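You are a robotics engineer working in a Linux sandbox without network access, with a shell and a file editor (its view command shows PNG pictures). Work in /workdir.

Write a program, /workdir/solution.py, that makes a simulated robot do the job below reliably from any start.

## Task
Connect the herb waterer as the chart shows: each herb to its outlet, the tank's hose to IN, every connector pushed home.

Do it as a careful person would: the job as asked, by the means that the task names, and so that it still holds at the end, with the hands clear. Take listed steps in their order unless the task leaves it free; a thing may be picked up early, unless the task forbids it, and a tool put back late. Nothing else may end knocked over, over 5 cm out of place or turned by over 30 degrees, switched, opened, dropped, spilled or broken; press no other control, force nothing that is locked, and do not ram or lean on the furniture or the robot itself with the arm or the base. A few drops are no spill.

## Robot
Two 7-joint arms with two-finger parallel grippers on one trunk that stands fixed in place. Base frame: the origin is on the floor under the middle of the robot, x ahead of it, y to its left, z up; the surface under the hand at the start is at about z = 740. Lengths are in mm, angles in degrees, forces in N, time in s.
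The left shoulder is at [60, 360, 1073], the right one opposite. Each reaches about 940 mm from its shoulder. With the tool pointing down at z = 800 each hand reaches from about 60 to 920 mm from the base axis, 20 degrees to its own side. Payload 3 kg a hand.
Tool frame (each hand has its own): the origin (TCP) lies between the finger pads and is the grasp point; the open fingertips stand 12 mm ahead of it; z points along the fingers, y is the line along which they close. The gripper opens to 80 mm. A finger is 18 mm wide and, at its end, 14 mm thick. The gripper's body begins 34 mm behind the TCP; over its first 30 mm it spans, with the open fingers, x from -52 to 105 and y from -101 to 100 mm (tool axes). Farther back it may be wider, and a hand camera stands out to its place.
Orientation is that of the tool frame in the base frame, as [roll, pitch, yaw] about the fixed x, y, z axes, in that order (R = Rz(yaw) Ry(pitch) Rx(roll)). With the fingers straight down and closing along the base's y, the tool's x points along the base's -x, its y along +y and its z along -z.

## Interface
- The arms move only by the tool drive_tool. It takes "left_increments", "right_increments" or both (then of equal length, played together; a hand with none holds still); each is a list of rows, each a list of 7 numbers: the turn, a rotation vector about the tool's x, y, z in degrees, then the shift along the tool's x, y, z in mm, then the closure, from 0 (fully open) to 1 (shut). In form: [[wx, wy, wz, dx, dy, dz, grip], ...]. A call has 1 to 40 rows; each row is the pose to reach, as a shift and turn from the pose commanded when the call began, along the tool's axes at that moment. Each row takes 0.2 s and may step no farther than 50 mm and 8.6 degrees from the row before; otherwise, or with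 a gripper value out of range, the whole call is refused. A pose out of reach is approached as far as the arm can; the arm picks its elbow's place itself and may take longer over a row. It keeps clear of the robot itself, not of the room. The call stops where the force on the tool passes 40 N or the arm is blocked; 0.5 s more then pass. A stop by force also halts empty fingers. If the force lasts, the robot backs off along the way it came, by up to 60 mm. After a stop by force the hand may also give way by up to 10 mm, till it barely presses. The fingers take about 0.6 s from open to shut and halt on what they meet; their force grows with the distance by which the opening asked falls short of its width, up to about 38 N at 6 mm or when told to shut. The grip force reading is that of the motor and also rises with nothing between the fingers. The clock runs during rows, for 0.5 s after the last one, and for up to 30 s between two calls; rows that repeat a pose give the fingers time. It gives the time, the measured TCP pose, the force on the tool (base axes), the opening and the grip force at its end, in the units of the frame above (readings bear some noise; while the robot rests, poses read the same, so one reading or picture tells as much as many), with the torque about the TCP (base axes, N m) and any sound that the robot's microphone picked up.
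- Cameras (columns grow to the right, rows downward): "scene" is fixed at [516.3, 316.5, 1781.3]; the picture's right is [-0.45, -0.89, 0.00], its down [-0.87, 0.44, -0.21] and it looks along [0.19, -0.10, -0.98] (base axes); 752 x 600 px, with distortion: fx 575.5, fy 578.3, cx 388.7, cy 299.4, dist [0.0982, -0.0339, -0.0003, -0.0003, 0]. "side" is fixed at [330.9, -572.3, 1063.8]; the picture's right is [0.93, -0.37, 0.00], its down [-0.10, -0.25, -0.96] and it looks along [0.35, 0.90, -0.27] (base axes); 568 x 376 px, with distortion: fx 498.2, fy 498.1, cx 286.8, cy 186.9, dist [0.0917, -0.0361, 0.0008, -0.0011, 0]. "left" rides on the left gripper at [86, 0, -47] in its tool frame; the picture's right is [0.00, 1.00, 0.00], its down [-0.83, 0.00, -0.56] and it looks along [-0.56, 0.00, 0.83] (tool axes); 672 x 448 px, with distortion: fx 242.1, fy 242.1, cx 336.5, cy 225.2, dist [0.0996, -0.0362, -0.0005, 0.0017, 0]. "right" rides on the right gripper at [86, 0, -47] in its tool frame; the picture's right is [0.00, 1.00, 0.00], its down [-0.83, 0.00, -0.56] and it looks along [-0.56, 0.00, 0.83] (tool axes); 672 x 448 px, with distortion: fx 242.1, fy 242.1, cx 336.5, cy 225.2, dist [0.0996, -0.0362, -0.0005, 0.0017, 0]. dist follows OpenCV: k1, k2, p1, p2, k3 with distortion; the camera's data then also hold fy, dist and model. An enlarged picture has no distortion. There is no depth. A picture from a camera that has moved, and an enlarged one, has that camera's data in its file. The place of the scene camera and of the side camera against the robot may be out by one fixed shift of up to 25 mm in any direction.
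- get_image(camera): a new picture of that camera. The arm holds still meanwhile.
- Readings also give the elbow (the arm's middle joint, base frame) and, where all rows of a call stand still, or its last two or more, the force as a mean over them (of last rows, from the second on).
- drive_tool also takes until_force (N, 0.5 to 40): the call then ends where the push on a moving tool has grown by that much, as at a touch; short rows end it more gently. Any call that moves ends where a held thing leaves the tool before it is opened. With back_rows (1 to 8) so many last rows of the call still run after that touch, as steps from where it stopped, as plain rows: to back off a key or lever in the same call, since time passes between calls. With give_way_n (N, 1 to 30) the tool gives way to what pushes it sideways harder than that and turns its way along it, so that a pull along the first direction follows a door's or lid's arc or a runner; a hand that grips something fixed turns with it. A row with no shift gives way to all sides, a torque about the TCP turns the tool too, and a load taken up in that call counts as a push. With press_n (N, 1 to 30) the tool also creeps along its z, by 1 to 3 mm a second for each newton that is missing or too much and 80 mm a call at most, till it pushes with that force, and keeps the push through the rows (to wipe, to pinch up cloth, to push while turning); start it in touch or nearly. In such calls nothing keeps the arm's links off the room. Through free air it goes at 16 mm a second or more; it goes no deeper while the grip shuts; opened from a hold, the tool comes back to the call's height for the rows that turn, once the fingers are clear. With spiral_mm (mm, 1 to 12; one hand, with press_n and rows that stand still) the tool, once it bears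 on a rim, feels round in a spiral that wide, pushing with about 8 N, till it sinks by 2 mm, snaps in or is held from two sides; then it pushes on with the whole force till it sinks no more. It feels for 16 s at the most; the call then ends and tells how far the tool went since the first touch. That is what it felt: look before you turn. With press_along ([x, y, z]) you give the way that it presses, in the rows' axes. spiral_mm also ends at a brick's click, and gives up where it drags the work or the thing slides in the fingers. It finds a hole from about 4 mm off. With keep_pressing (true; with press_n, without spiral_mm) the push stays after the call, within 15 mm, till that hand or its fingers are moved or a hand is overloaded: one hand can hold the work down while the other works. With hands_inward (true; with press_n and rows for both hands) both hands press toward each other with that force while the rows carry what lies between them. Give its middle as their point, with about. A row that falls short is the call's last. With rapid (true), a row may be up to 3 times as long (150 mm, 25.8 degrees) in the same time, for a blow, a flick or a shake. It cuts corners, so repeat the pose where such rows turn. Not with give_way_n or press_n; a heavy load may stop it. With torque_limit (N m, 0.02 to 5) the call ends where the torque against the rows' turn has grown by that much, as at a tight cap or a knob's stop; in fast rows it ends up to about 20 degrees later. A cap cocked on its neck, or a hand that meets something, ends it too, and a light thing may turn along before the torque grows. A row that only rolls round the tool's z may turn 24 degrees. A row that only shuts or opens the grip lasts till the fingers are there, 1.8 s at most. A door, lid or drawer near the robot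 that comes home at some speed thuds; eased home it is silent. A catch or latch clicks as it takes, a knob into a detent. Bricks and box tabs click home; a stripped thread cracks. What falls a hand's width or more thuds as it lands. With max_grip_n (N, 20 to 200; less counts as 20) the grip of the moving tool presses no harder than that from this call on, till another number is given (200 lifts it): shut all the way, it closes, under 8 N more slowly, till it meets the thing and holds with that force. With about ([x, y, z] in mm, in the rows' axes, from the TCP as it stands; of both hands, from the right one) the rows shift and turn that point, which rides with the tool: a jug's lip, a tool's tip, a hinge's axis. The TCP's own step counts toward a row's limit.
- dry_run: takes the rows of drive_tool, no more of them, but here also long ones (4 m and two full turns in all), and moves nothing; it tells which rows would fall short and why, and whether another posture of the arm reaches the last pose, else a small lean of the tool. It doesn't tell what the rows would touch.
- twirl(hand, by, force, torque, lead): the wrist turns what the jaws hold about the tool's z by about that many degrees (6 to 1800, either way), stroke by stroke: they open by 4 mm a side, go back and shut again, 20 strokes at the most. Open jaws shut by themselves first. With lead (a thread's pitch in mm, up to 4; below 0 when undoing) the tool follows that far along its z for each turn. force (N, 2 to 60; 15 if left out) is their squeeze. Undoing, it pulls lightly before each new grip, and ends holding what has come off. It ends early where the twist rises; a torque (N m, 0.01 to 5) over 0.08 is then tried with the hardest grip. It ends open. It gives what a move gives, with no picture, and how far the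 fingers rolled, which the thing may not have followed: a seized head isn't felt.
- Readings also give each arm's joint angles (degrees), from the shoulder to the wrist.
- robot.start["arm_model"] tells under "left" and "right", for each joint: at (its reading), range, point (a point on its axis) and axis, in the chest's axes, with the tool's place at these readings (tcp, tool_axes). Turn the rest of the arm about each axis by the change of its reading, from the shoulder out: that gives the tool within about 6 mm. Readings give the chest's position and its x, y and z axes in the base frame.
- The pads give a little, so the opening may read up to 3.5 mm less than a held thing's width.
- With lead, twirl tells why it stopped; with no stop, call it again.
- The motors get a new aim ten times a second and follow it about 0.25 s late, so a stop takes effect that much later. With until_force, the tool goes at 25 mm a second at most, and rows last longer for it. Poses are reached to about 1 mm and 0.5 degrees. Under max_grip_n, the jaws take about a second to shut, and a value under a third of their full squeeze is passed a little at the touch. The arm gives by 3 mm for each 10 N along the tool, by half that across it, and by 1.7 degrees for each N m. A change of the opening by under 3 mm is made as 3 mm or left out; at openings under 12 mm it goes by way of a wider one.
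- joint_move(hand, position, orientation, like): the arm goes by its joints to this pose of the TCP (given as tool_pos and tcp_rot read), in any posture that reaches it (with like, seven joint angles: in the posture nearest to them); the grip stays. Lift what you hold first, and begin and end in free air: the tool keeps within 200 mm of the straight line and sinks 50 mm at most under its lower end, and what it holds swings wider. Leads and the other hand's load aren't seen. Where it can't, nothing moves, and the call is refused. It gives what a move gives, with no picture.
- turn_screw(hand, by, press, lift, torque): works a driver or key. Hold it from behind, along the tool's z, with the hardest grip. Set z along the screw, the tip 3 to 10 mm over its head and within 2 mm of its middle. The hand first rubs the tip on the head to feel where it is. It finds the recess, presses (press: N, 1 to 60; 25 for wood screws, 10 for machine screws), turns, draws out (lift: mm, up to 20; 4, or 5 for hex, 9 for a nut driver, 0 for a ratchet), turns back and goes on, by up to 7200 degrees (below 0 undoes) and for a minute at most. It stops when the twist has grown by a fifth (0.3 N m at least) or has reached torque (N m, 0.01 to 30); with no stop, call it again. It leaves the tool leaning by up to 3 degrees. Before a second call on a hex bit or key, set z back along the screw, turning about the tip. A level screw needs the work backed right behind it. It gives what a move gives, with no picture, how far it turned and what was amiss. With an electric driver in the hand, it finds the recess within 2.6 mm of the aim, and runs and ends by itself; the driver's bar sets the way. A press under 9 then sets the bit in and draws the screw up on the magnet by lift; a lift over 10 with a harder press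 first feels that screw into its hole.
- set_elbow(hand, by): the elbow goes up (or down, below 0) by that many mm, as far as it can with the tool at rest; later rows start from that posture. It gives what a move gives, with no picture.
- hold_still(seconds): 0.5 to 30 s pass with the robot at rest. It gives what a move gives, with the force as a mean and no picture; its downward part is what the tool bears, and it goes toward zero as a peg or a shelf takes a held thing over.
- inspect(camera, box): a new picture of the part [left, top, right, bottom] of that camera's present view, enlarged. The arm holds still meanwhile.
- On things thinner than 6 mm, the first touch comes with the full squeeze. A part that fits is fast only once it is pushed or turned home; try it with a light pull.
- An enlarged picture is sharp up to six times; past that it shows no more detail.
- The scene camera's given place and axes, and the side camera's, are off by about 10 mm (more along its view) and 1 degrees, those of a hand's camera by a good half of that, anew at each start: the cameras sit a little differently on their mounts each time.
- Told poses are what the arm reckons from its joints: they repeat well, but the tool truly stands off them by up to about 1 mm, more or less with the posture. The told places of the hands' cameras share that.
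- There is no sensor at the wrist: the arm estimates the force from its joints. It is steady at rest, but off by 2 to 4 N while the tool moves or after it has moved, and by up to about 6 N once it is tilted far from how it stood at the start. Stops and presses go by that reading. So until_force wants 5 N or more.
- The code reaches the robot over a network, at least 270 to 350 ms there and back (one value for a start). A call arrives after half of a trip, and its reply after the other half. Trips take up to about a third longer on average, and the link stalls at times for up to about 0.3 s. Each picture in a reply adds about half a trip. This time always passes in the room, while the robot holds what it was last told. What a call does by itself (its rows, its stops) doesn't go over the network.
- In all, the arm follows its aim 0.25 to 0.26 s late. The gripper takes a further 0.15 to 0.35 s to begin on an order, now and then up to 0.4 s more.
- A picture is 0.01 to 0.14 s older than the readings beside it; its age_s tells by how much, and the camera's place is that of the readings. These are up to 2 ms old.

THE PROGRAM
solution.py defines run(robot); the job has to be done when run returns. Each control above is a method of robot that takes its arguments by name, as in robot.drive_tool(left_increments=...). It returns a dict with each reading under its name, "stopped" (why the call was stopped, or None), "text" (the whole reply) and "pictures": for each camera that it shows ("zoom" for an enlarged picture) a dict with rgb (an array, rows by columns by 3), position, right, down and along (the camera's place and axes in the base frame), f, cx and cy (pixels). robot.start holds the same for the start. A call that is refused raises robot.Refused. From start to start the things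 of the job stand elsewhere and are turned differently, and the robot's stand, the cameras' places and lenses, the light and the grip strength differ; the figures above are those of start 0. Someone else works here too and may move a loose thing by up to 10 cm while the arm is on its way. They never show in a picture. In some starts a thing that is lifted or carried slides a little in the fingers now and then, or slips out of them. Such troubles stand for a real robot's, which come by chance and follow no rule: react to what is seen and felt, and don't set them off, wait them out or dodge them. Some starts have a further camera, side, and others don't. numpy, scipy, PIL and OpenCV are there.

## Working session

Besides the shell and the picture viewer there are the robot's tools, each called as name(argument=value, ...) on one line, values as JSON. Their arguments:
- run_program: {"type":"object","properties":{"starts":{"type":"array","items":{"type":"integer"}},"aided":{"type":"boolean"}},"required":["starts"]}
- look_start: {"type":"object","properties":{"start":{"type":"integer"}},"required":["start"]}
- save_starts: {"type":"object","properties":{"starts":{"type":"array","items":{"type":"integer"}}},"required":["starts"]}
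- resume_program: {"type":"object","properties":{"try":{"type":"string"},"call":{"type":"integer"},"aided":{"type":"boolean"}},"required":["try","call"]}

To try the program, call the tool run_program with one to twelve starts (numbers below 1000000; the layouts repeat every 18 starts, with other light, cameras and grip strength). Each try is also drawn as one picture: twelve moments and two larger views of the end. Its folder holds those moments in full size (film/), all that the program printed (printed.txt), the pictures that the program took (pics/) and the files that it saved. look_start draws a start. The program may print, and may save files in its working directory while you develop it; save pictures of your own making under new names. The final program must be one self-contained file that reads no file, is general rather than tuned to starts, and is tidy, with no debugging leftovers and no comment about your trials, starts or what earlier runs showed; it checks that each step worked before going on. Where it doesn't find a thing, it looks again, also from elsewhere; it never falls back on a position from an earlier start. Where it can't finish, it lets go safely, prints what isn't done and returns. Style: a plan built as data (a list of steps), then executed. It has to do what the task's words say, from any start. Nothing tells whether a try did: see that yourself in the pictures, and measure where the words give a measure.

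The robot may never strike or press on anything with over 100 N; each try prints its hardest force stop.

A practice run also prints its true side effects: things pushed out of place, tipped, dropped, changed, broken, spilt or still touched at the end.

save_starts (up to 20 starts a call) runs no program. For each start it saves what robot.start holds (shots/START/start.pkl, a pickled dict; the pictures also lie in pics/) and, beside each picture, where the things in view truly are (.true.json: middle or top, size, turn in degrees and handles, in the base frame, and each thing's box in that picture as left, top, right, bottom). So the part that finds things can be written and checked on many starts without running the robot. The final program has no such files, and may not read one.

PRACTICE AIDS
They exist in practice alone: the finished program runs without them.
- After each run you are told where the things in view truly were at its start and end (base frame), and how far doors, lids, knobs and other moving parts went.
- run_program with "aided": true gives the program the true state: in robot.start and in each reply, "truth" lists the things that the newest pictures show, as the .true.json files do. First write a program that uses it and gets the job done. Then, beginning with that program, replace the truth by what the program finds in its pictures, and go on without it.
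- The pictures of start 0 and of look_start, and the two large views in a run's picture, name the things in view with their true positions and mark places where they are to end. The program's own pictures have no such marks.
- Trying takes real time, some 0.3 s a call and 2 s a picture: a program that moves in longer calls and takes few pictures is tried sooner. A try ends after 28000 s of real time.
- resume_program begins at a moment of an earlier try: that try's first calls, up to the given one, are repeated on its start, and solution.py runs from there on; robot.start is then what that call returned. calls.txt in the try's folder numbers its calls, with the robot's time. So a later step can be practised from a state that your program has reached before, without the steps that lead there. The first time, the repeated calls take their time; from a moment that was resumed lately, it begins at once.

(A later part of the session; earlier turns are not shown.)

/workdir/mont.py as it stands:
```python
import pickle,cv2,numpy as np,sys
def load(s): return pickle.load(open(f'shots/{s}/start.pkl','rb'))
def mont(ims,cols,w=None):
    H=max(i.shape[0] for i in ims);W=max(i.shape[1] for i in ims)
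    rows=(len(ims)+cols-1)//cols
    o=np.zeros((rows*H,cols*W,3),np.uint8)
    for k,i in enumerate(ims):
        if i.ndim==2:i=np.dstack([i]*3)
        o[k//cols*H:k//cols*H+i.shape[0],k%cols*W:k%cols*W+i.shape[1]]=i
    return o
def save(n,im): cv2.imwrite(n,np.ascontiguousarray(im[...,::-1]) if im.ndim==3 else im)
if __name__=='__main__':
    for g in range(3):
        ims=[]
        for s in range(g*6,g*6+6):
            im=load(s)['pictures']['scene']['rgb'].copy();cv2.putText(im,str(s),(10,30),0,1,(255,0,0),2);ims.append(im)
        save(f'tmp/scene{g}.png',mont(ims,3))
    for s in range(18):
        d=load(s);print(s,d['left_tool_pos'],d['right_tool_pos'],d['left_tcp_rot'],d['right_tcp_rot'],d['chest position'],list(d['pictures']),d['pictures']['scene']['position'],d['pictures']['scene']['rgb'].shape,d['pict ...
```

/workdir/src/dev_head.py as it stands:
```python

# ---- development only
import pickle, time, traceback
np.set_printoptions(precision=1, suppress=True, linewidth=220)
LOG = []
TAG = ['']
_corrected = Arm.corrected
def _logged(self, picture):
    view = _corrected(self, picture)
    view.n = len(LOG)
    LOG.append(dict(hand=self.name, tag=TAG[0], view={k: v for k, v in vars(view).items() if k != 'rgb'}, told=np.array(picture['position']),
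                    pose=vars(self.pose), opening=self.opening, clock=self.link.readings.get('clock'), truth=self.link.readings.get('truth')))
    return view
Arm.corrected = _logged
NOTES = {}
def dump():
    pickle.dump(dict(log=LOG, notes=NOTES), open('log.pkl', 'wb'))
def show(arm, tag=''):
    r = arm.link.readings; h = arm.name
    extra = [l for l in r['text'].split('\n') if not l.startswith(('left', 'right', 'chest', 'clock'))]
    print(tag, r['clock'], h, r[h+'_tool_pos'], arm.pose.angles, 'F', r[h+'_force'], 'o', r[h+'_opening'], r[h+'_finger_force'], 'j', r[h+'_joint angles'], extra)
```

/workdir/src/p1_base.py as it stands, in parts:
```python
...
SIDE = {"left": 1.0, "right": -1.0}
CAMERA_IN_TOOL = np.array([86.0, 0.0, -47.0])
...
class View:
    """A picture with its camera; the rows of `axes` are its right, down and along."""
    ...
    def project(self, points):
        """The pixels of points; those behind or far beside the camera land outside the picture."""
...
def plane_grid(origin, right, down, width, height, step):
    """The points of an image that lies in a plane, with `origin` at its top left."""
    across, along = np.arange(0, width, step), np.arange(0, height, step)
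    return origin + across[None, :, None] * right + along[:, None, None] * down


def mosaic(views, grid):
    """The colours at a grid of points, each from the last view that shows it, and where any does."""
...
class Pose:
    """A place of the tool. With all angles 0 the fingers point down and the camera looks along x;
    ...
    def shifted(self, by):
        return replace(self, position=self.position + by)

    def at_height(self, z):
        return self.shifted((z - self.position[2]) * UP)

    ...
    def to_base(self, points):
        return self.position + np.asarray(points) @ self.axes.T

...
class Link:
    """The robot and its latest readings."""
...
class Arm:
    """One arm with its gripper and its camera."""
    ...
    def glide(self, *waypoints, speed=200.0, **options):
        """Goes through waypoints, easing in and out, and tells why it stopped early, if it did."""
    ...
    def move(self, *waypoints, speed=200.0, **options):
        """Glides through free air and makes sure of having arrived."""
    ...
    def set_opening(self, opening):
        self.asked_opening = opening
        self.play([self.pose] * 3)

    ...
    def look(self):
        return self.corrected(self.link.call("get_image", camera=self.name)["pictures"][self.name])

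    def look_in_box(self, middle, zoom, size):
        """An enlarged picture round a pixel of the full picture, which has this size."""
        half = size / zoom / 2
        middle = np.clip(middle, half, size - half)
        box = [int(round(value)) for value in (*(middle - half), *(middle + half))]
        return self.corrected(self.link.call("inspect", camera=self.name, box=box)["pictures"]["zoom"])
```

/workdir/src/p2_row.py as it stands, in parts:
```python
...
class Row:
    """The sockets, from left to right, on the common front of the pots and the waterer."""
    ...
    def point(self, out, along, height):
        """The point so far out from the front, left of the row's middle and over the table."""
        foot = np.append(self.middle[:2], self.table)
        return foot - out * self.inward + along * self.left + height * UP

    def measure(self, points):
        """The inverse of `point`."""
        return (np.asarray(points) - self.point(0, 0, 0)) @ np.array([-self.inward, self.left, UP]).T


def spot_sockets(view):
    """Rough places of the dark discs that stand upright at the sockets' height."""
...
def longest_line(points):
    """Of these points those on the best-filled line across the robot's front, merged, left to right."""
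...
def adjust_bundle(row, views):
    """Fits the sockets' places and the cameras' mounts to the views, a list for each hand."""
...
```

run_program(starts=[9,12], aided=true)

```text
start 9: the program ran to its end; ended at 80 s after 49 calls; force stops 0; side effects: none; picture: runs/006_start9/film.png
truly, at the start (base frame, mm): black tube middle [335.0, -6.0, 743.0]; green connector middle [339.0, 291.0, 748.0], turned 167.0 degrees; green connector middle [331.0, -303.0, 748.0], turned 175.0 degrees; black tube middle [437.0, 196.0, 743.0]; green connector middle [492.0, 485.0, 748.0], turned 176.0 degrees; green connector middle [379.0, -94.0, 748.0], turned 165.0 degrees; black tube middle [430.0, -27.0, 744.0]; green connector middle [408.0, 266.0, 748.0], turned -76.0 degrees; green connector middle [429.0, -324.0, 748.0], turned 172.0 degrees; black tube middle [465.0, 98.0, 744.0]; green connector middle [439.0, 390.0, 748.0], turned -73.0 degrees; green connector middle [464.0, -198.0, 748.0], turned -180.0 degrees; black tube middle [489.0, 26.0, 743.0]; green connector middle [492.0, 323.0, 748.0], turned 166.0 degrees; green connector middle [486.0, -270.0, 748.0], turned 175.0 degrees; blue hose middle [518.0, -244.0, 745.0]
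truly, at the end (base frame, mm): black tube middle [335.0, -6.0, 743.0]; green connector middle [339.0, 291.0, 748.0], turned 167.0 degrees; green connector middle [331.0, -303.0, 748.0], turned 175.0 degrees; black tube middle [437.0, 196.0, 743.0]; green connector middle [492.0, 485.0, 748.0], turned 176.0 degrees; green connector middle [379.0, -94.0, 748.0], turned 165.0 degrees; black tube middle [430.0, -27.0, 744.0]; green connector middle [408.0, 266.0, 748.0], turned -76.0 degrees; green connector middle [429.0, -324.0, 748.0], turned 172.0 degrees; black tube middle [465.0, 98.0, 744.0]; green connector middle [439.0, 390.0, 748.0], turned -73.0 degrees; green connector middle [464.0, -198.0, 748.0], turned -180.0 degrees; black tube middle [489.0, 26.0, 743.0]; green connector middle [492.0, 323.0, 748.0], turned 166.0 degrees; green connector middle [486.0, -270.0, 748.0], turned 175.0 degrees; blue hose middle [518.0, -244.0, 745.0]
20 11
6.446968078613281 2.2834712957401613 739.49801846879 {'left': array([ 2.2, -0.3, -7.4, -0.3, -0.1,  0.2]), 'right': array([-3.5,  7.5,  5.4, -0. ,  0.1,  0.2])}
[[   7.4    3.6    0.    -7.5   -6.    -4.6   -2.9   -1.5    0.3    3.7    7.4]
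 [ 351.7  251.9  152.    61.6   23.7  -14.4  -52.3  -90.1 -138.2 -223.  -323. ]
 [  40.2   40.    40.    40.1   40.1   40.    40.1   40.    39.9   39.9   39.7]]
 77.1 left [399.4, 21.0, 1169.5] [ 2.  -8.   0.2] F [-0.2, 0.7, -0.6] o 79.9 0.1 j [53.1, -11.2, -9.5, 115.4, 3.8, 81.4, 45.2] []

start 12: the program ran to its end; ended at 78 s after 50 calls; force stops 0; side effects: none; picture: runs/006_start12/film.png
truly, at the start (base frame, mm): black tube middle [538.0, -29.0, 743.0]; green connector middle [548.0, 268.0, 748.0], turned 166.0 degrees; green connector middle [528.0, -325.0, 748.0], turned 174.0 degrees; black tube middle [577.0, 132.0, 743.0]; green connector middle [564.0, 428.0, 748.0], turned 171.0 degrees; green connector middle [590.0, -164.0, 748.0], turned 178.0 degrees; black tube middle [712.0, -58.0, 743.0]; green connector middle [745.0, 237.0, 748.0], turned 162.0 degrees; green connector middle [679.0, -353.0, 748.0], turned 169.0 degrees; black tube middle [660.0, 114.0, 744.0]; green connector middle [679.0, 410.0, 748.0], turned -2.0 degrees; green connector middle [643.0, -183.0, 748.0], turned 179.0 degrees; black tube middle [668.0, 0.0, 743.0]; green connector middle [699.0, 295.0, 748.0], turned 158.0 degrees; green connector middle [639.0, -295.0, 748.0], turned 167.0 degrees; blue hose middle [734.0, -243.0, 745.0]
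truly, at the end (base frame, mm): black tube middle [538.0, -29.0, 743.0]; green connector middle [548.0, 268.0, 748.0], turned 166.0 degrees; green connector middle [528.0, -325.0, 748.0], turned 174.0 degrees; black tube middle [577.0, 132.0, 743.0]; green connector middle [564.0, 428.0, 748.0], turned 171.0 degrees; green connector middle [590.0, -164.0, 748.0], turned 178.0 degrees; black tube middle [712.0, -58.0, 743.0]; green connector middle [745.0, 237.0, 748.0], turned 162.0 degrees; green connector middle [679.0, -353.0, 748.0], turned 169.0 degrees; black tube middle [660.0, 114.0, 744.0]; green connector middle [679.0, 410.0, 748.0], turned -2.0 degrees; green connector middle [643.0, -183.0, 748.0], turned 179.0 degrees; black tube middle [668.0, 0.0, 743.0]; green connector middle [699.0, 295.0, 748.0], turned 158.0 degrees; green connector middle [639.0, -295.0, 748.0], turned 167.0 degrees; blue hose middle [734.0, -243.0, 745.0]
21 11
5.928840637207031 0.1243844221487031 740.3887640797745 {'left': array([-3.2,  0.7, -2. , -0.6,  0.5,  0.2]), 'right': array([-1.9, -1.4, -0.9,  0.2,  0.7, -0.6])}
[[   1.4    0.2   -1.    -0.6   -0.5   -0.4   -0.3   -0.1    0.1    0.5    0.7]
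 [ 350.9  250.8  151.    61.8   23.9  -14.1  -52.   -89.9 -137.8 -222.4 -322.1]
 [  39.9   39.9   39.9   40.    40.1   40.    40.    40.    40.    40.1   39.8]]
 75.6 left [604.6, 27.3, 1169.5] [ 0.1 -8.  -0.1] F [0.0, -0.7, -0.4] o 80.2 0.0 j [58.6, 23.6, -37.6, 75.6, 17.3, 92.8, 22.3] []
```

```bash
cd /workdir; ls runs
```

```text
002_start0
003_start0
004_start0
005_start0
006_start12
006_start9
```

```bash
cd /workdir; cat > dev.py <<'E'
import pickle,glob,re,sys,os,time
from mont import mont,save
_parts=sorted(glob.glob('src/p*.py'))
for _p in _parts: exec(compile(open(_p).read(),_p,'exec'),globals())
np.set_printoptions(precision=1,suppress=True,linewidth=220)
class Run:
    def __init__(s,d):
        s.d=d if '/' in d else 'runs/'+d
        L=pickle.load(open(s.d+'/log.pkl','rb')); s.log=L['log']; s.notes=L['notes']
        s.files=[f for f in sorted(glob.glob(s.d+'/pics/*.png'),key=lambda f:int(os.path.basename(f).split('_')[0])) if not os.path.basename(f).startswith('000_') and re.search('_(left|right|zoom).png',f)]
        if len(s.files)!=len(s.log): print('MISMATCH',len(s.files),len(s.log))
    def view(s,i):
        k={a:b for a,b in s.log[i]['view'].items() if a!='n'}
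        return View(cv2.imread(s.files[i])[...,::-1].copy(),**k)
    def idx(s,tag): return [i for i,e in enumerate(s.log) if e['tag']==tag]
    def views(s,tag): return [s.view(i) for i in s.idx(tag)]
    def pose(s,i): return Pose(**s.log[i]['pose'])
E
cat > t1.py <<'E'
from dev import *
ims=[]
for n in ('006_start9','006_start12'):
    r=Run(n);row=Row(r.notes['sockets'])
    g=plane_grid(row.point(-40,540,3),-row.left,-row.inward,1100,380,.55)
    ims.append(mosaic(r.views('survey'),g)[0])
    ch=r.views('chart')
    for e in r.log[4:20:2]: print(e['told']-Pose(**e['pose']).to_base(CAMERA_IN_TOOL),end=' ')
    print()
ims.append(np.hstack([c.rgb for c in ch]))
save('tmp/a.png',mont(ims,1)[:-240])
E
python3 t1.py
```

```text
[ 0.4 -0.7  0.4] [ 0.5 -0.7  0.5] [ 0.4 -0.6  0.4] [ 0.8 -1.2  0.1] [ 0.5 -0.3  0.2] [-2.  -1.3 -0.5] [-1.2 -0.4 -1.1] [-1.1 -1.9 -0.8] 
[ 0.4 -0.8  0.3] [ 0.4 -0.6  0.4] [ 0.6 -0.4  0.5] [ 0.5 -1.   0.4] [ 0.3 -0.6  0.2] [ 0.2 -1.5  0.5] [ 0.1 -1.6  0.3] [-0.  -0.8 -0. ] 
```

View /workdir/tmp/a.png

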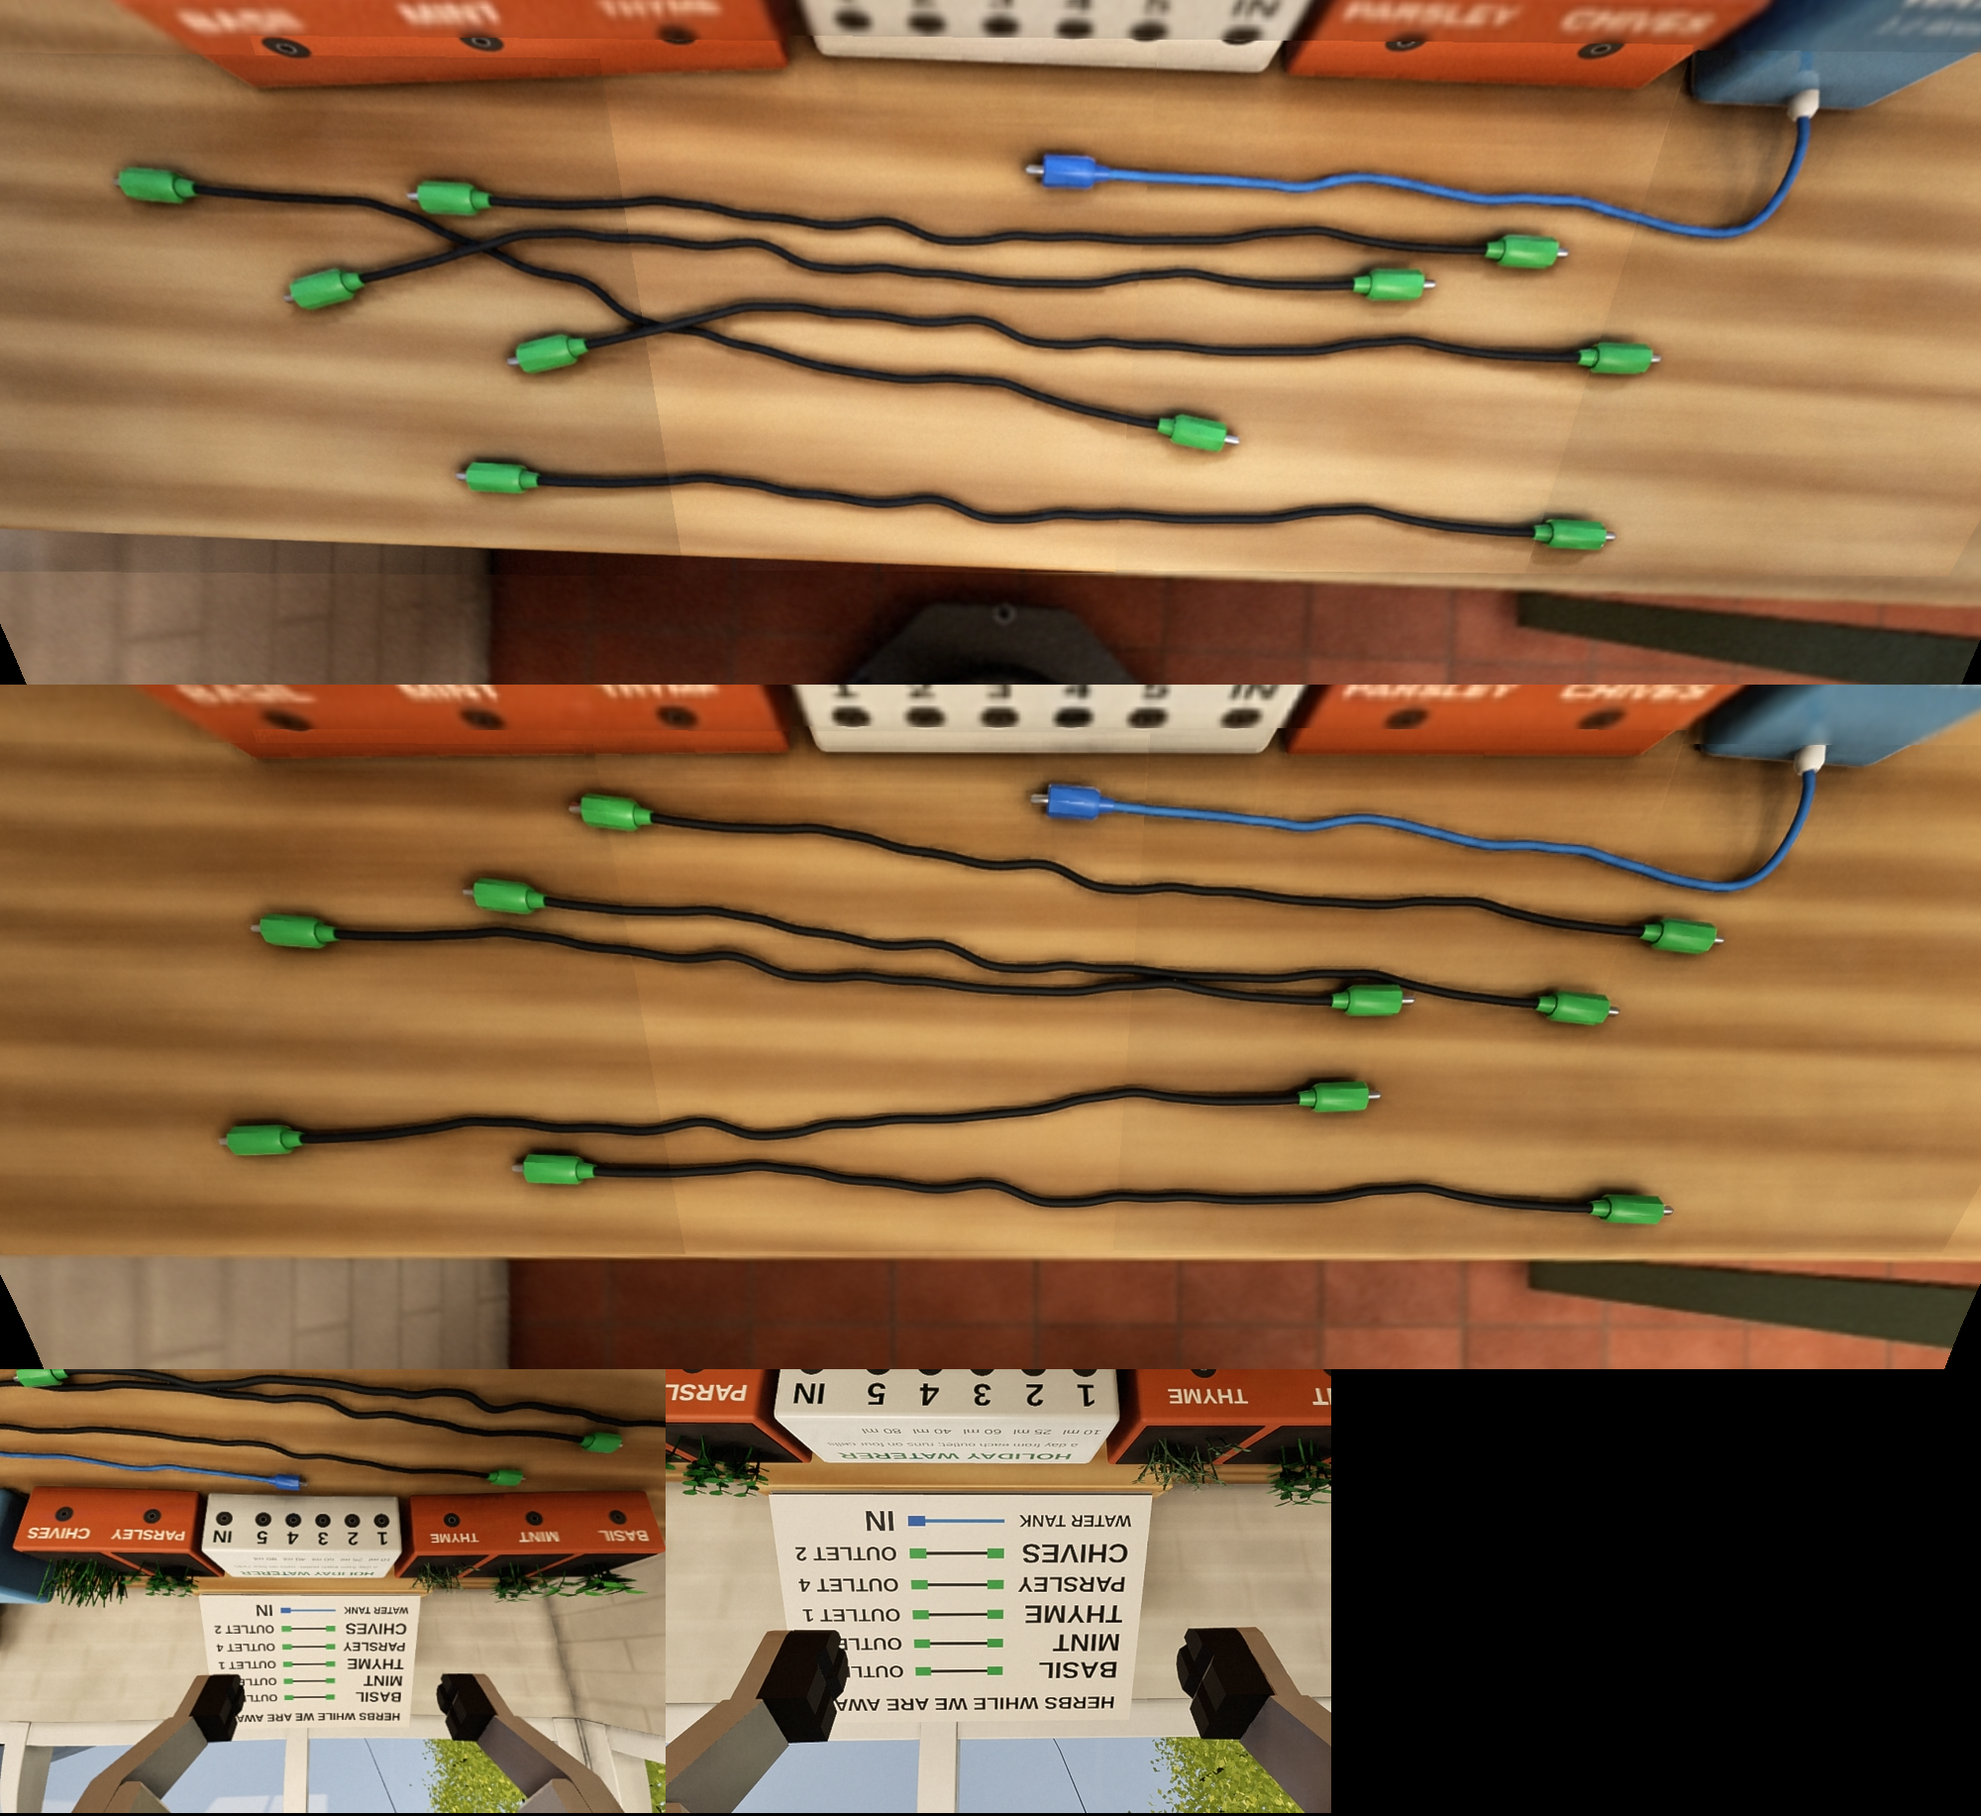

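```bash
cd /workdir; cat > t1.py <<'E'
from dev import *
import dev
np.set_printoptions(precision=2)
_ls=dev.least_squares
def ls(*a,**k):
    r=_ls(*a,**k);print('rms',np.sqrt(np.mean(r.fun[45:]**2)),end=' ');return r
dev.least_squares=ls
for n in ('006_start9','006_start12'):
    r=Run(n);row=Row(r.notes['sockets'])
    for mode in (0,1):
        V={'left':[],'right':[]}
        for i in r.idx('cal'):
            v=r.view(i)
            if mode: v.position=r.log[i]['told']
            V[r.log[i]['hand']].append(v)
        ro,m=adjust_bundle(row,V);print(mode,m,ro.table,ro.middle)
    print([ (r.log[i]['told']-r.pose(i).to_base(CAMERA_IN_TOOL)).round(1).tolist() for i in r.idx('cal')])
E
python3 t1.py
cat > ex.py <<'E'
def run(robot):
    link=Link(robot); arms={n:Arm(link,n) for n in SIDE}; L,R=arms['left'],arms['right']
    L.mount=np.array([-3.2,  0.7, -2. , -0.6,  0.5,  0.2]); R.mount=np.array([-1.9, -1.4, -0.9,  0.2,  0.7, -0.6])
    row=Row(np.array(SOCK)); NOTES['sockets']=row.sockets
    def park(a): a.move(a.pose.at_height(max(a.pose.position[2],950)),Pose(np.array([350.,a.side*430,1080])))
    def survey():
        TAG[0]='survey'
        L.move(L.pose.at_height(max(L.pose.position[2],900)),Pose(row.point(175,-10,430),row.yaw,-8))
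        full=L.look()
        for al in (-400,-135,135,400): L.look_in_box(full.project(row.point(130,al,0)),2.8,full.size)
    def rake(a,x,y,dx,z):
        a.move(Pose(np.array([x-20,y,900]),0,20)); a.set_opening(0)
        a.move(Pose(np.array([x,y,800]),0,20))
        print(a.glide(Pose(np.array([x,y,z]),0,20),speed=60,until_force=8)); show(a,'down')
        print(a.glide(Pose(np.array([x-dx,y,z]),0,20),speed=60)); show(a,'raked')
        a.move(a.pose.shifted([4,0,0]),a.pose.shifted([4,0,60]),speed=80)
        a.set_opening(80)
    try:
        TAG[0]='chart'
        L.move(Pose(row.point(150,0,340),row.yaw,42)); full=L.look(); L.look_in_box(full.project(row.point(-180,0,170)),2,full.size)
        rake(L,749+15,-37-12,85,740+15.5)
        rake(L,745+19,237,75,740+19)
        survey()
    finally: dump()
E
python3 -c "
from dev import *
print('SOCK=',Run('006_start12').notes['sockets'].tolist())" >> ex.py
cat src/p1_base.py src/p2_row.py src/dev_head.py ex.py > solution.py
```

```text
rms 0.11304312689080746 rms 0.11458417926958908 rms 0.11387639941098751 0 {'left': array([ 2.17, -0.32, -7.34, -0.29, -0.09,  0.21]), 'right': array([-3.49,  7.46,  5.37, -0.03,  0.13,  0.16])} 739.497084528136 [574.78  38.33 779.49]
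rms 0.11845073818719416 rms 0.11869526407195553 rms 0.11904883808364526 1 {'left': array([ 2.61, -0.44, -7.51, -0.21, -0.2 ,  0.21]), 'right': array([-2.82,  8.95,  5.04, -0.09,  0.01,  0.17])} 739.6905288329446 [574.72  37.43 779.62]
[[0.4, -0.7, 0.4], [0.6, -0.8, 0.2], [0.5, -0.7, 0.5], [0.4, -1.0, 0.2], [0.4, -0.6, 0.4], [0.4, -0.9, 0.3], [0.8, -1.2, 0.1], [0.4, -0.8, 0.1], [-2.0, -1.3, -0.5], [-1.6, -1.6, -0.7], [-1.2, -0.4, -1.1], [-1.5, -0.5, -0.8], [-1.1, -1.9, -0.8], [-1.2, -1.3, -1.0], [-1.4, -1.7, -1.0], [-1.6, -1.0, -1.4]]
rms 0.1740309364513625 rms 0.17821261060665894 rms 0.17837741301805227 0 {'left': array([-3.2 ,  0.66, -2.02, -0.59,  0.48,  0.25]), 'right': array([-1.86, -1.39, -0.93,  0.21,  0.68, -0.58])} 740.388755019647 [779.57  38.07 780.37]
rms 0.1418527473531819 rms 0.14829785433041692 rms 0.1482255897455327 1 {'left': array([-2.78,  0.09, -2.06, -0.52,  0.38,  0.27]), 'right': array([-1.15, -2.15, -1.22,  0.16,  0.54, -0.56])} 740.2047569719699 [779.53  37.14 780.14]
[[0.4, -0.8, 0.3], [0.5, -0.7, 0.4], [0.4, -0.6, 0.4], [0.7, -1.1, 0.0], [0.6, -0.4, 0.5], [0.3, -1.0, 0.6], [0.5, -1.0, 0.4], [0.6, -0.8, 0.2], [0.2, -1.5, 0.5], [-0.0, -1.1, 0.1], [0.1, -1.6, 0.3], [0.2, -0.8, 0.2], [-0.0, -0.8, -0.0], [0.1, -1.3, 0.3], [0.0, -0.9, 0.0], [-0.1, -0.9, 0.2]]
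```

resume_program(try="runs/006_start12", call=45, aided=true)

```text
start 12: the program ran to its end; ended at 117 s after 23 calls; force stops 0; side effects: none; picture: runs/007_start12/film.png
truly, at the start (base frame, mm): black tube middle [538.0, -29.0, 743.0]; green connector middle [548.0, 268.0, 748.0], turned 166.0 degrees; green connector middle [528.0, -325.0, 748.0], turned 174.0 degrees; black tube middle [577.0, 132.0, 743.0]; green connector middle [564.0, 428.0, 748.0], turned 171.0 degrees; green connector middle [590.0, -164.0, 748.0], turned 178.0 degrees; black tube middle [712.0, -58.0, 743.0]; green connector middle [745.0, 237.0, 748.0], turned 162.0 degrees; green connector middle [679.0, -353.0, 748.0], turned 169.0 degrees; black tube middle [660.0, 114.0, 744.0]; green connector middle [679.0, 410.0, 748.0], turned -2.0 degrees; green connector middle [643.0, -183.0, 748.0], turned 179.0 degrees; black tube middle [668.0, 0.0, 743.0]; green connector middle [699.0, 295.0, 748.0], turned 158.0 degrees; green connector middle [639.0, -295.0, 748.0], turned 167.0 degrees; blue hose middle [734.0, -243.0, 745.0]
truly, at the end (base frame, mm): black tube middle [538.0, -29.0, 743.0]; green connector middle [548.0, 268.0, 748.0], turned 166.0 degrees; green connector middle [528.0, -325.0, 748.0], turned 174.0 degrees; black tube middle [577.0, 132.0, 743.0]; green connector middle [564.0, 428.0, 748.0], turned 171.0 degrees; green connector middle [590.0, -164.0, 748.0], turned 178.0 degrees; black tube middle [712.0, -58.0, 743.0]; green connector middle [745.0, 237.0, 748.0], turned 174.0 degrees; green connector middle [679.0, -353.0, 748.0], turned 174.0 degrees; black tube middle [660.0, 114.0, 744.0]; green connector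 middle [679.0, 410.0, 748.0], turned -2.0 degrees; green connector middle [643.0, -183.0, 748.0], turned 179.0 degrees; black tube middle [668.0, 0.0, 743.0]; green connector middle [698.0, 295.0, 748.0], turned 174.0 degrees; green connector middle [639.0, -295.0, 748.0], turned 174.0 degrees; blue hose middle [734.0, -243.0, 745.0]
stopped in row 5 (left hand): the force on the tool changed by as much as was asked; the commanded pose now lies on the row's line, as far along as the tool got
down 88.6 left [764.3, -49.7, 771.2] [ 0.2 20.4 -0.1] F [-3.0, 0.0, 3.7] o 0.0 30.1 j [41.4, 67.4, -15.3, 63.9, 3.6, 32.9, 34.9] ["stopped in row 5 (left hand): the force on the tool changed by as much as was asked; the commanded pose now lies on the row's line, as far along as the tool got"]
None
raked 91.4 left [678.6, -49.0, 756.1] [-0.3 19.5  0.1] F [1.1, -0.2, -1.8] o 0.0 30.3 j [48.9, 56.2, -16.6, 88.8, 2.8, 21.2, 38.5] []
stopped in row 3 (left hand): the force on the tool changed by as much as was asked; the commanded pose now lies on the row's line, as far along as the tool got
down 104.2 left [764.6, 237.3, 788.7] [-0.1 20.3  0.1] F [-0.2, -1.4, -0.3] o 0.0 21.6 j [18.8, 46.8, -8.8, 101.0, 6.8, 13.0, 7.5] ["stopped in row 3 (left hand): the force on the tool changed by as much as was asked; the commanded pose now lies on the row's line, as far along as the tool got"]
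None
raked 106.8 left [688.2, 236.7, 759.2] [-0.1 20.  -0.2] F [0.0, -3.5, -1.0] o 0.0 21.3 j [20.5, 42.4, -7.8, 116.8, 7.5, 1.7, 8.1] []
```

```bash
cd /workdir; cat > ex0.py <<'E'
def park(a): a.move(a.pose.at_height(max(a.pose.position[2],950)),Pose(np.array([350.,a.side*430,1080])))
def setup(robot):
    link=Link(robot); arms={n:Arm(link,n) for n in SIDE}; L,R=arms['left'],arms['right']
    park(R)
    L.move(Pose(np.array([400.,130,1050]),0,10))
    TAG[0]='rough'
    full=L.look(); vs=[L.look_in_box(np.array([u,200.]),2,full.size) for u in (168,336,504)]
    pts=[p for v in vs for p in spot_sockets(v)]
    line=longest_line(pts); print(len(pts),len(line))
    row=Row(line)
    views={}
    TAG[0]='cal'
    for a,c in ((L,60),(R,-190)):
        views[a.name]=[]
        s=a.side
        for out,al,h,yaw,tilt,roll in [(130,0,170,0,-20,0),(140,0,150,0,0,0),(130,-120*s,130,35*s,10,0),(130,0,140,0,10,25),(130,0,140,0,10,-25),(100,0,100,0,20,0),(130,120*s,130,-35*s,10,0),(120,(230 if s>0 else -110),130,0,10,0)]:
            a.move(Pose(row.point(out,c+al,h),row.yaw+yaw,tilt,roll)); views[a.name].append(a.look())
        if a is L:
            TAG[0]='chart'
            L.move(Pose(row.point(150,0,340),row.yaw,42)); full=L.look(); L.look_in_box(full.project(row.point(-180,0,170)),2,full.size)
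            TAG[0]='cal'
        park(a)
    row,m=adjust_bundle(row,views); print(row.yaw,row.table,row.middle,m); print(row.measure(row.sockets).T)
    for n in m: arms[n].mount=m[n]
    NOTES['sockets']=row.sockets; NOTES['mounts']=m
    return L,R,row
def survey(L,row):
    TAG[0]='survey'
    L.move(L.pose.at_height(max(L.pose.position[2],900)),Pose(row.point(175,-10,430),row.yaw,-8))
    full=L.look()
    for al in (-400,-135,135,400): L.look_in_box(full.project(row.point(130,al,0)),2.8,full.size)
def rake(a,x,y,dx,z,dy=0):
    a.move(Pose(np.array([x-20,y,900]),0,22)); a.set_opening(0)
    a.move(Pose(np.array([x,y,800]),0,22))
    print(a.glide(Pose(np.array([x,y,z]),0,22),speed=60,until_force=14)); show(a,'down')
    print(a.glide(Pose(np.array([x-dx,y+dy,z]),0,22),speed=50)); show(a,'raked')
    a.move(a.pose.shifted([0,0,60]),speed=80)
    a.set_opening(80)
E
cat > ex.py <<'E'
def run(robot):
    try:
        L,R,row=setup(robot)
        survey(L,row)
        rake(L,743,160,65,754.5)
        rake(L,730,544,70,759)
        survey(L,row)
    finally: dump()
E
cat src/p1_base.py src/p2_row.py src/dev_head.py ex0.py ex.py > solution.py
cat > sv.py <<'E'
from dev import *
# usage: sv.py run step indices...
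r=Run(sys.argv[1]);row=Row(r.notes['sockets']);I=r.idx('survey');ims=[]
g=plane_grid(row.point(-40,540,3),-row.left,-row.inward,1100,370,float(sys.argv[2]))
for k in (map(int,sys.argv[3:]) if sys.argv[3:] else range(len(I)//5)):
    im=mosaic([r.view(i) for i in I[5*k:5*k+5]],g)[0];cv2.putText(im,str(k),(5,im.shape[0]-8),0,.7,(255,255,0),2);ims.append(im)
save('tmp/a.png',mont(ims,1 if float(sys.argv[2])<1 else 2))
E
```

```text
(no output)
```

run_program(starts=[0], aided=true)

```text
start 0: the program ran to its end; ended at 122 s after 69 calls; force stops 0; side effects: none; picture: runs/008_start0/film.png
truly, at the start (base frame, mm): black tube middle [531.0, 295.0, 743.0]; green connector middle [526.0, 592.0, 748.0], turned 169.0 degrees; green connector middle [536.0, -2.0, 748.0], turned 177.0 degrees; black tube middle [590.0, 303.0, 745.0]; green connector middle [615.0, 595.0, 748.0], turned -1.0 degrees; green connector middle [576.0, 9.0, 748.0], turned -158.0 degrees; black tube middle [601.0, 196.0, 743.0]; green connector middle [662.0, 485.0, 748.0], turned 122.0 degrees; green connector middle [571.0, -98.0, 748.0], turned 154.0 degrees; black tube middle [641.0, 144.0, 743.0]; green connector middle [668.0, 439.0, 748.0], turned 160.0 degrees; green connector middle [614.0, -152.0, 748.0], turned 170.0 degrees; black tube middle [673.0, 249.0, 743.0]; green connector middle [707.0, 544.0, 748.0], turned 153.0 degrees; green connector middle [642.0, -46.0, 748.0], turned 163.0 degrees; blue hose middle [717.0, -43.0, 745.0]
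truly, at the end (base frame, mm): black tube middle [531.0, 295.0, 743.0]; green connector middle [526.0, 592.0, 748.0], turned 169.0 degrees; green connector middle [536.0, -2.0, 748.0], turned 177.0 degrees; black tube middle [590.0, 303.0, 745.0]; green connector middle [615.0, 595.0, 748.0], turned 164.0 degrees; green connector middle [576.0, 9.0, 748.0], turned -151.0 degrees; black tube middle [600.0, 196.0, 743.0]; green connector middle [646.0, 489.0, 748.0], turned 171.0 degrees; green connector middle [571.0, -98.0, 748.0], turned 175.0 degrees; black tube middle [641.0, 144.0, 743.0]; green connector middle [666.0, 439.0, 748.0], turned -4.0 degrees; green connector middle [614.0, -152.0, 748.0], turned 175.0 degrees; black tube middle [660.0, 251.0, 743.0]; green connector middle [643.0, 540.0, 748.0], turned -178.0 degrees; green connector middle [642.0, -45.0, 748.0], turned 178.0 degrees; blue hose middle [698.0, -43.0, 745.0]
21 11
0.02029105544587042 740.3278582987982 [780.7 237.  780.2] {'left': array([ 8.9, -5.2, -3.4, -0.3,  0.3, -0.1]), 'right': array([ 2.9,  1.3, -6.8,  0.4, -0.1,  0.4])}
[[  -0.3   -0.    -0.1    0.3    0.2    0.2    0.1    0.1    0.1   -0.1   -0.4]
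 [ 348.   247.8  148.    63.3   25.3  -12.6  -50.6  -88.7 -136.8 -221.8 -321.8]
 [  40.    40.    40.    40.1   40.1   40.    39.9   39.9   39.8   39.6   39.4]]
None
down 91.1 left [743.0, 160.6, 755.2] [-0.  22.  -0.1] F [-2.4, 0.1, 3.3] o 0.0 29.3 j [18.9, 50.4, -4.1, 99.8, -19.0, 9.3, 35.1] []
None
raked 93.8 left [678.9, 160.3, 755.1] [ 0.1 22.2 -0.1] F [2.8, 0.5, 4.8] o 0.0 28.5 j [25.9, 44.1, -10.0, 114.2, -20.2, 1.2, 40.1] []
None
down 108.0 left [730.6, 543.7, 759.3] [-0.4 22.   0.4] F [-0.8, 0.2, -0.4] o 0.0 26.7 j [-29.4, 49.1, 12.8, 104.6, -13.4, 6.6, -10.1] []
None
raked 110.8 left [659.7, 543.7, 759.4] [ 0.2 22.4 -0.3] F [0.7, 0.1, 1.7] o 0.0 26.7 j [-33.8, 42.4, 13.5, 120.0, -14.2, -2.0, -11.0] []
```

```bash
cd /workdir; python3 sv.py $(ls -d runs/* | tail -1) 0.8
```

```text
(no output)
```

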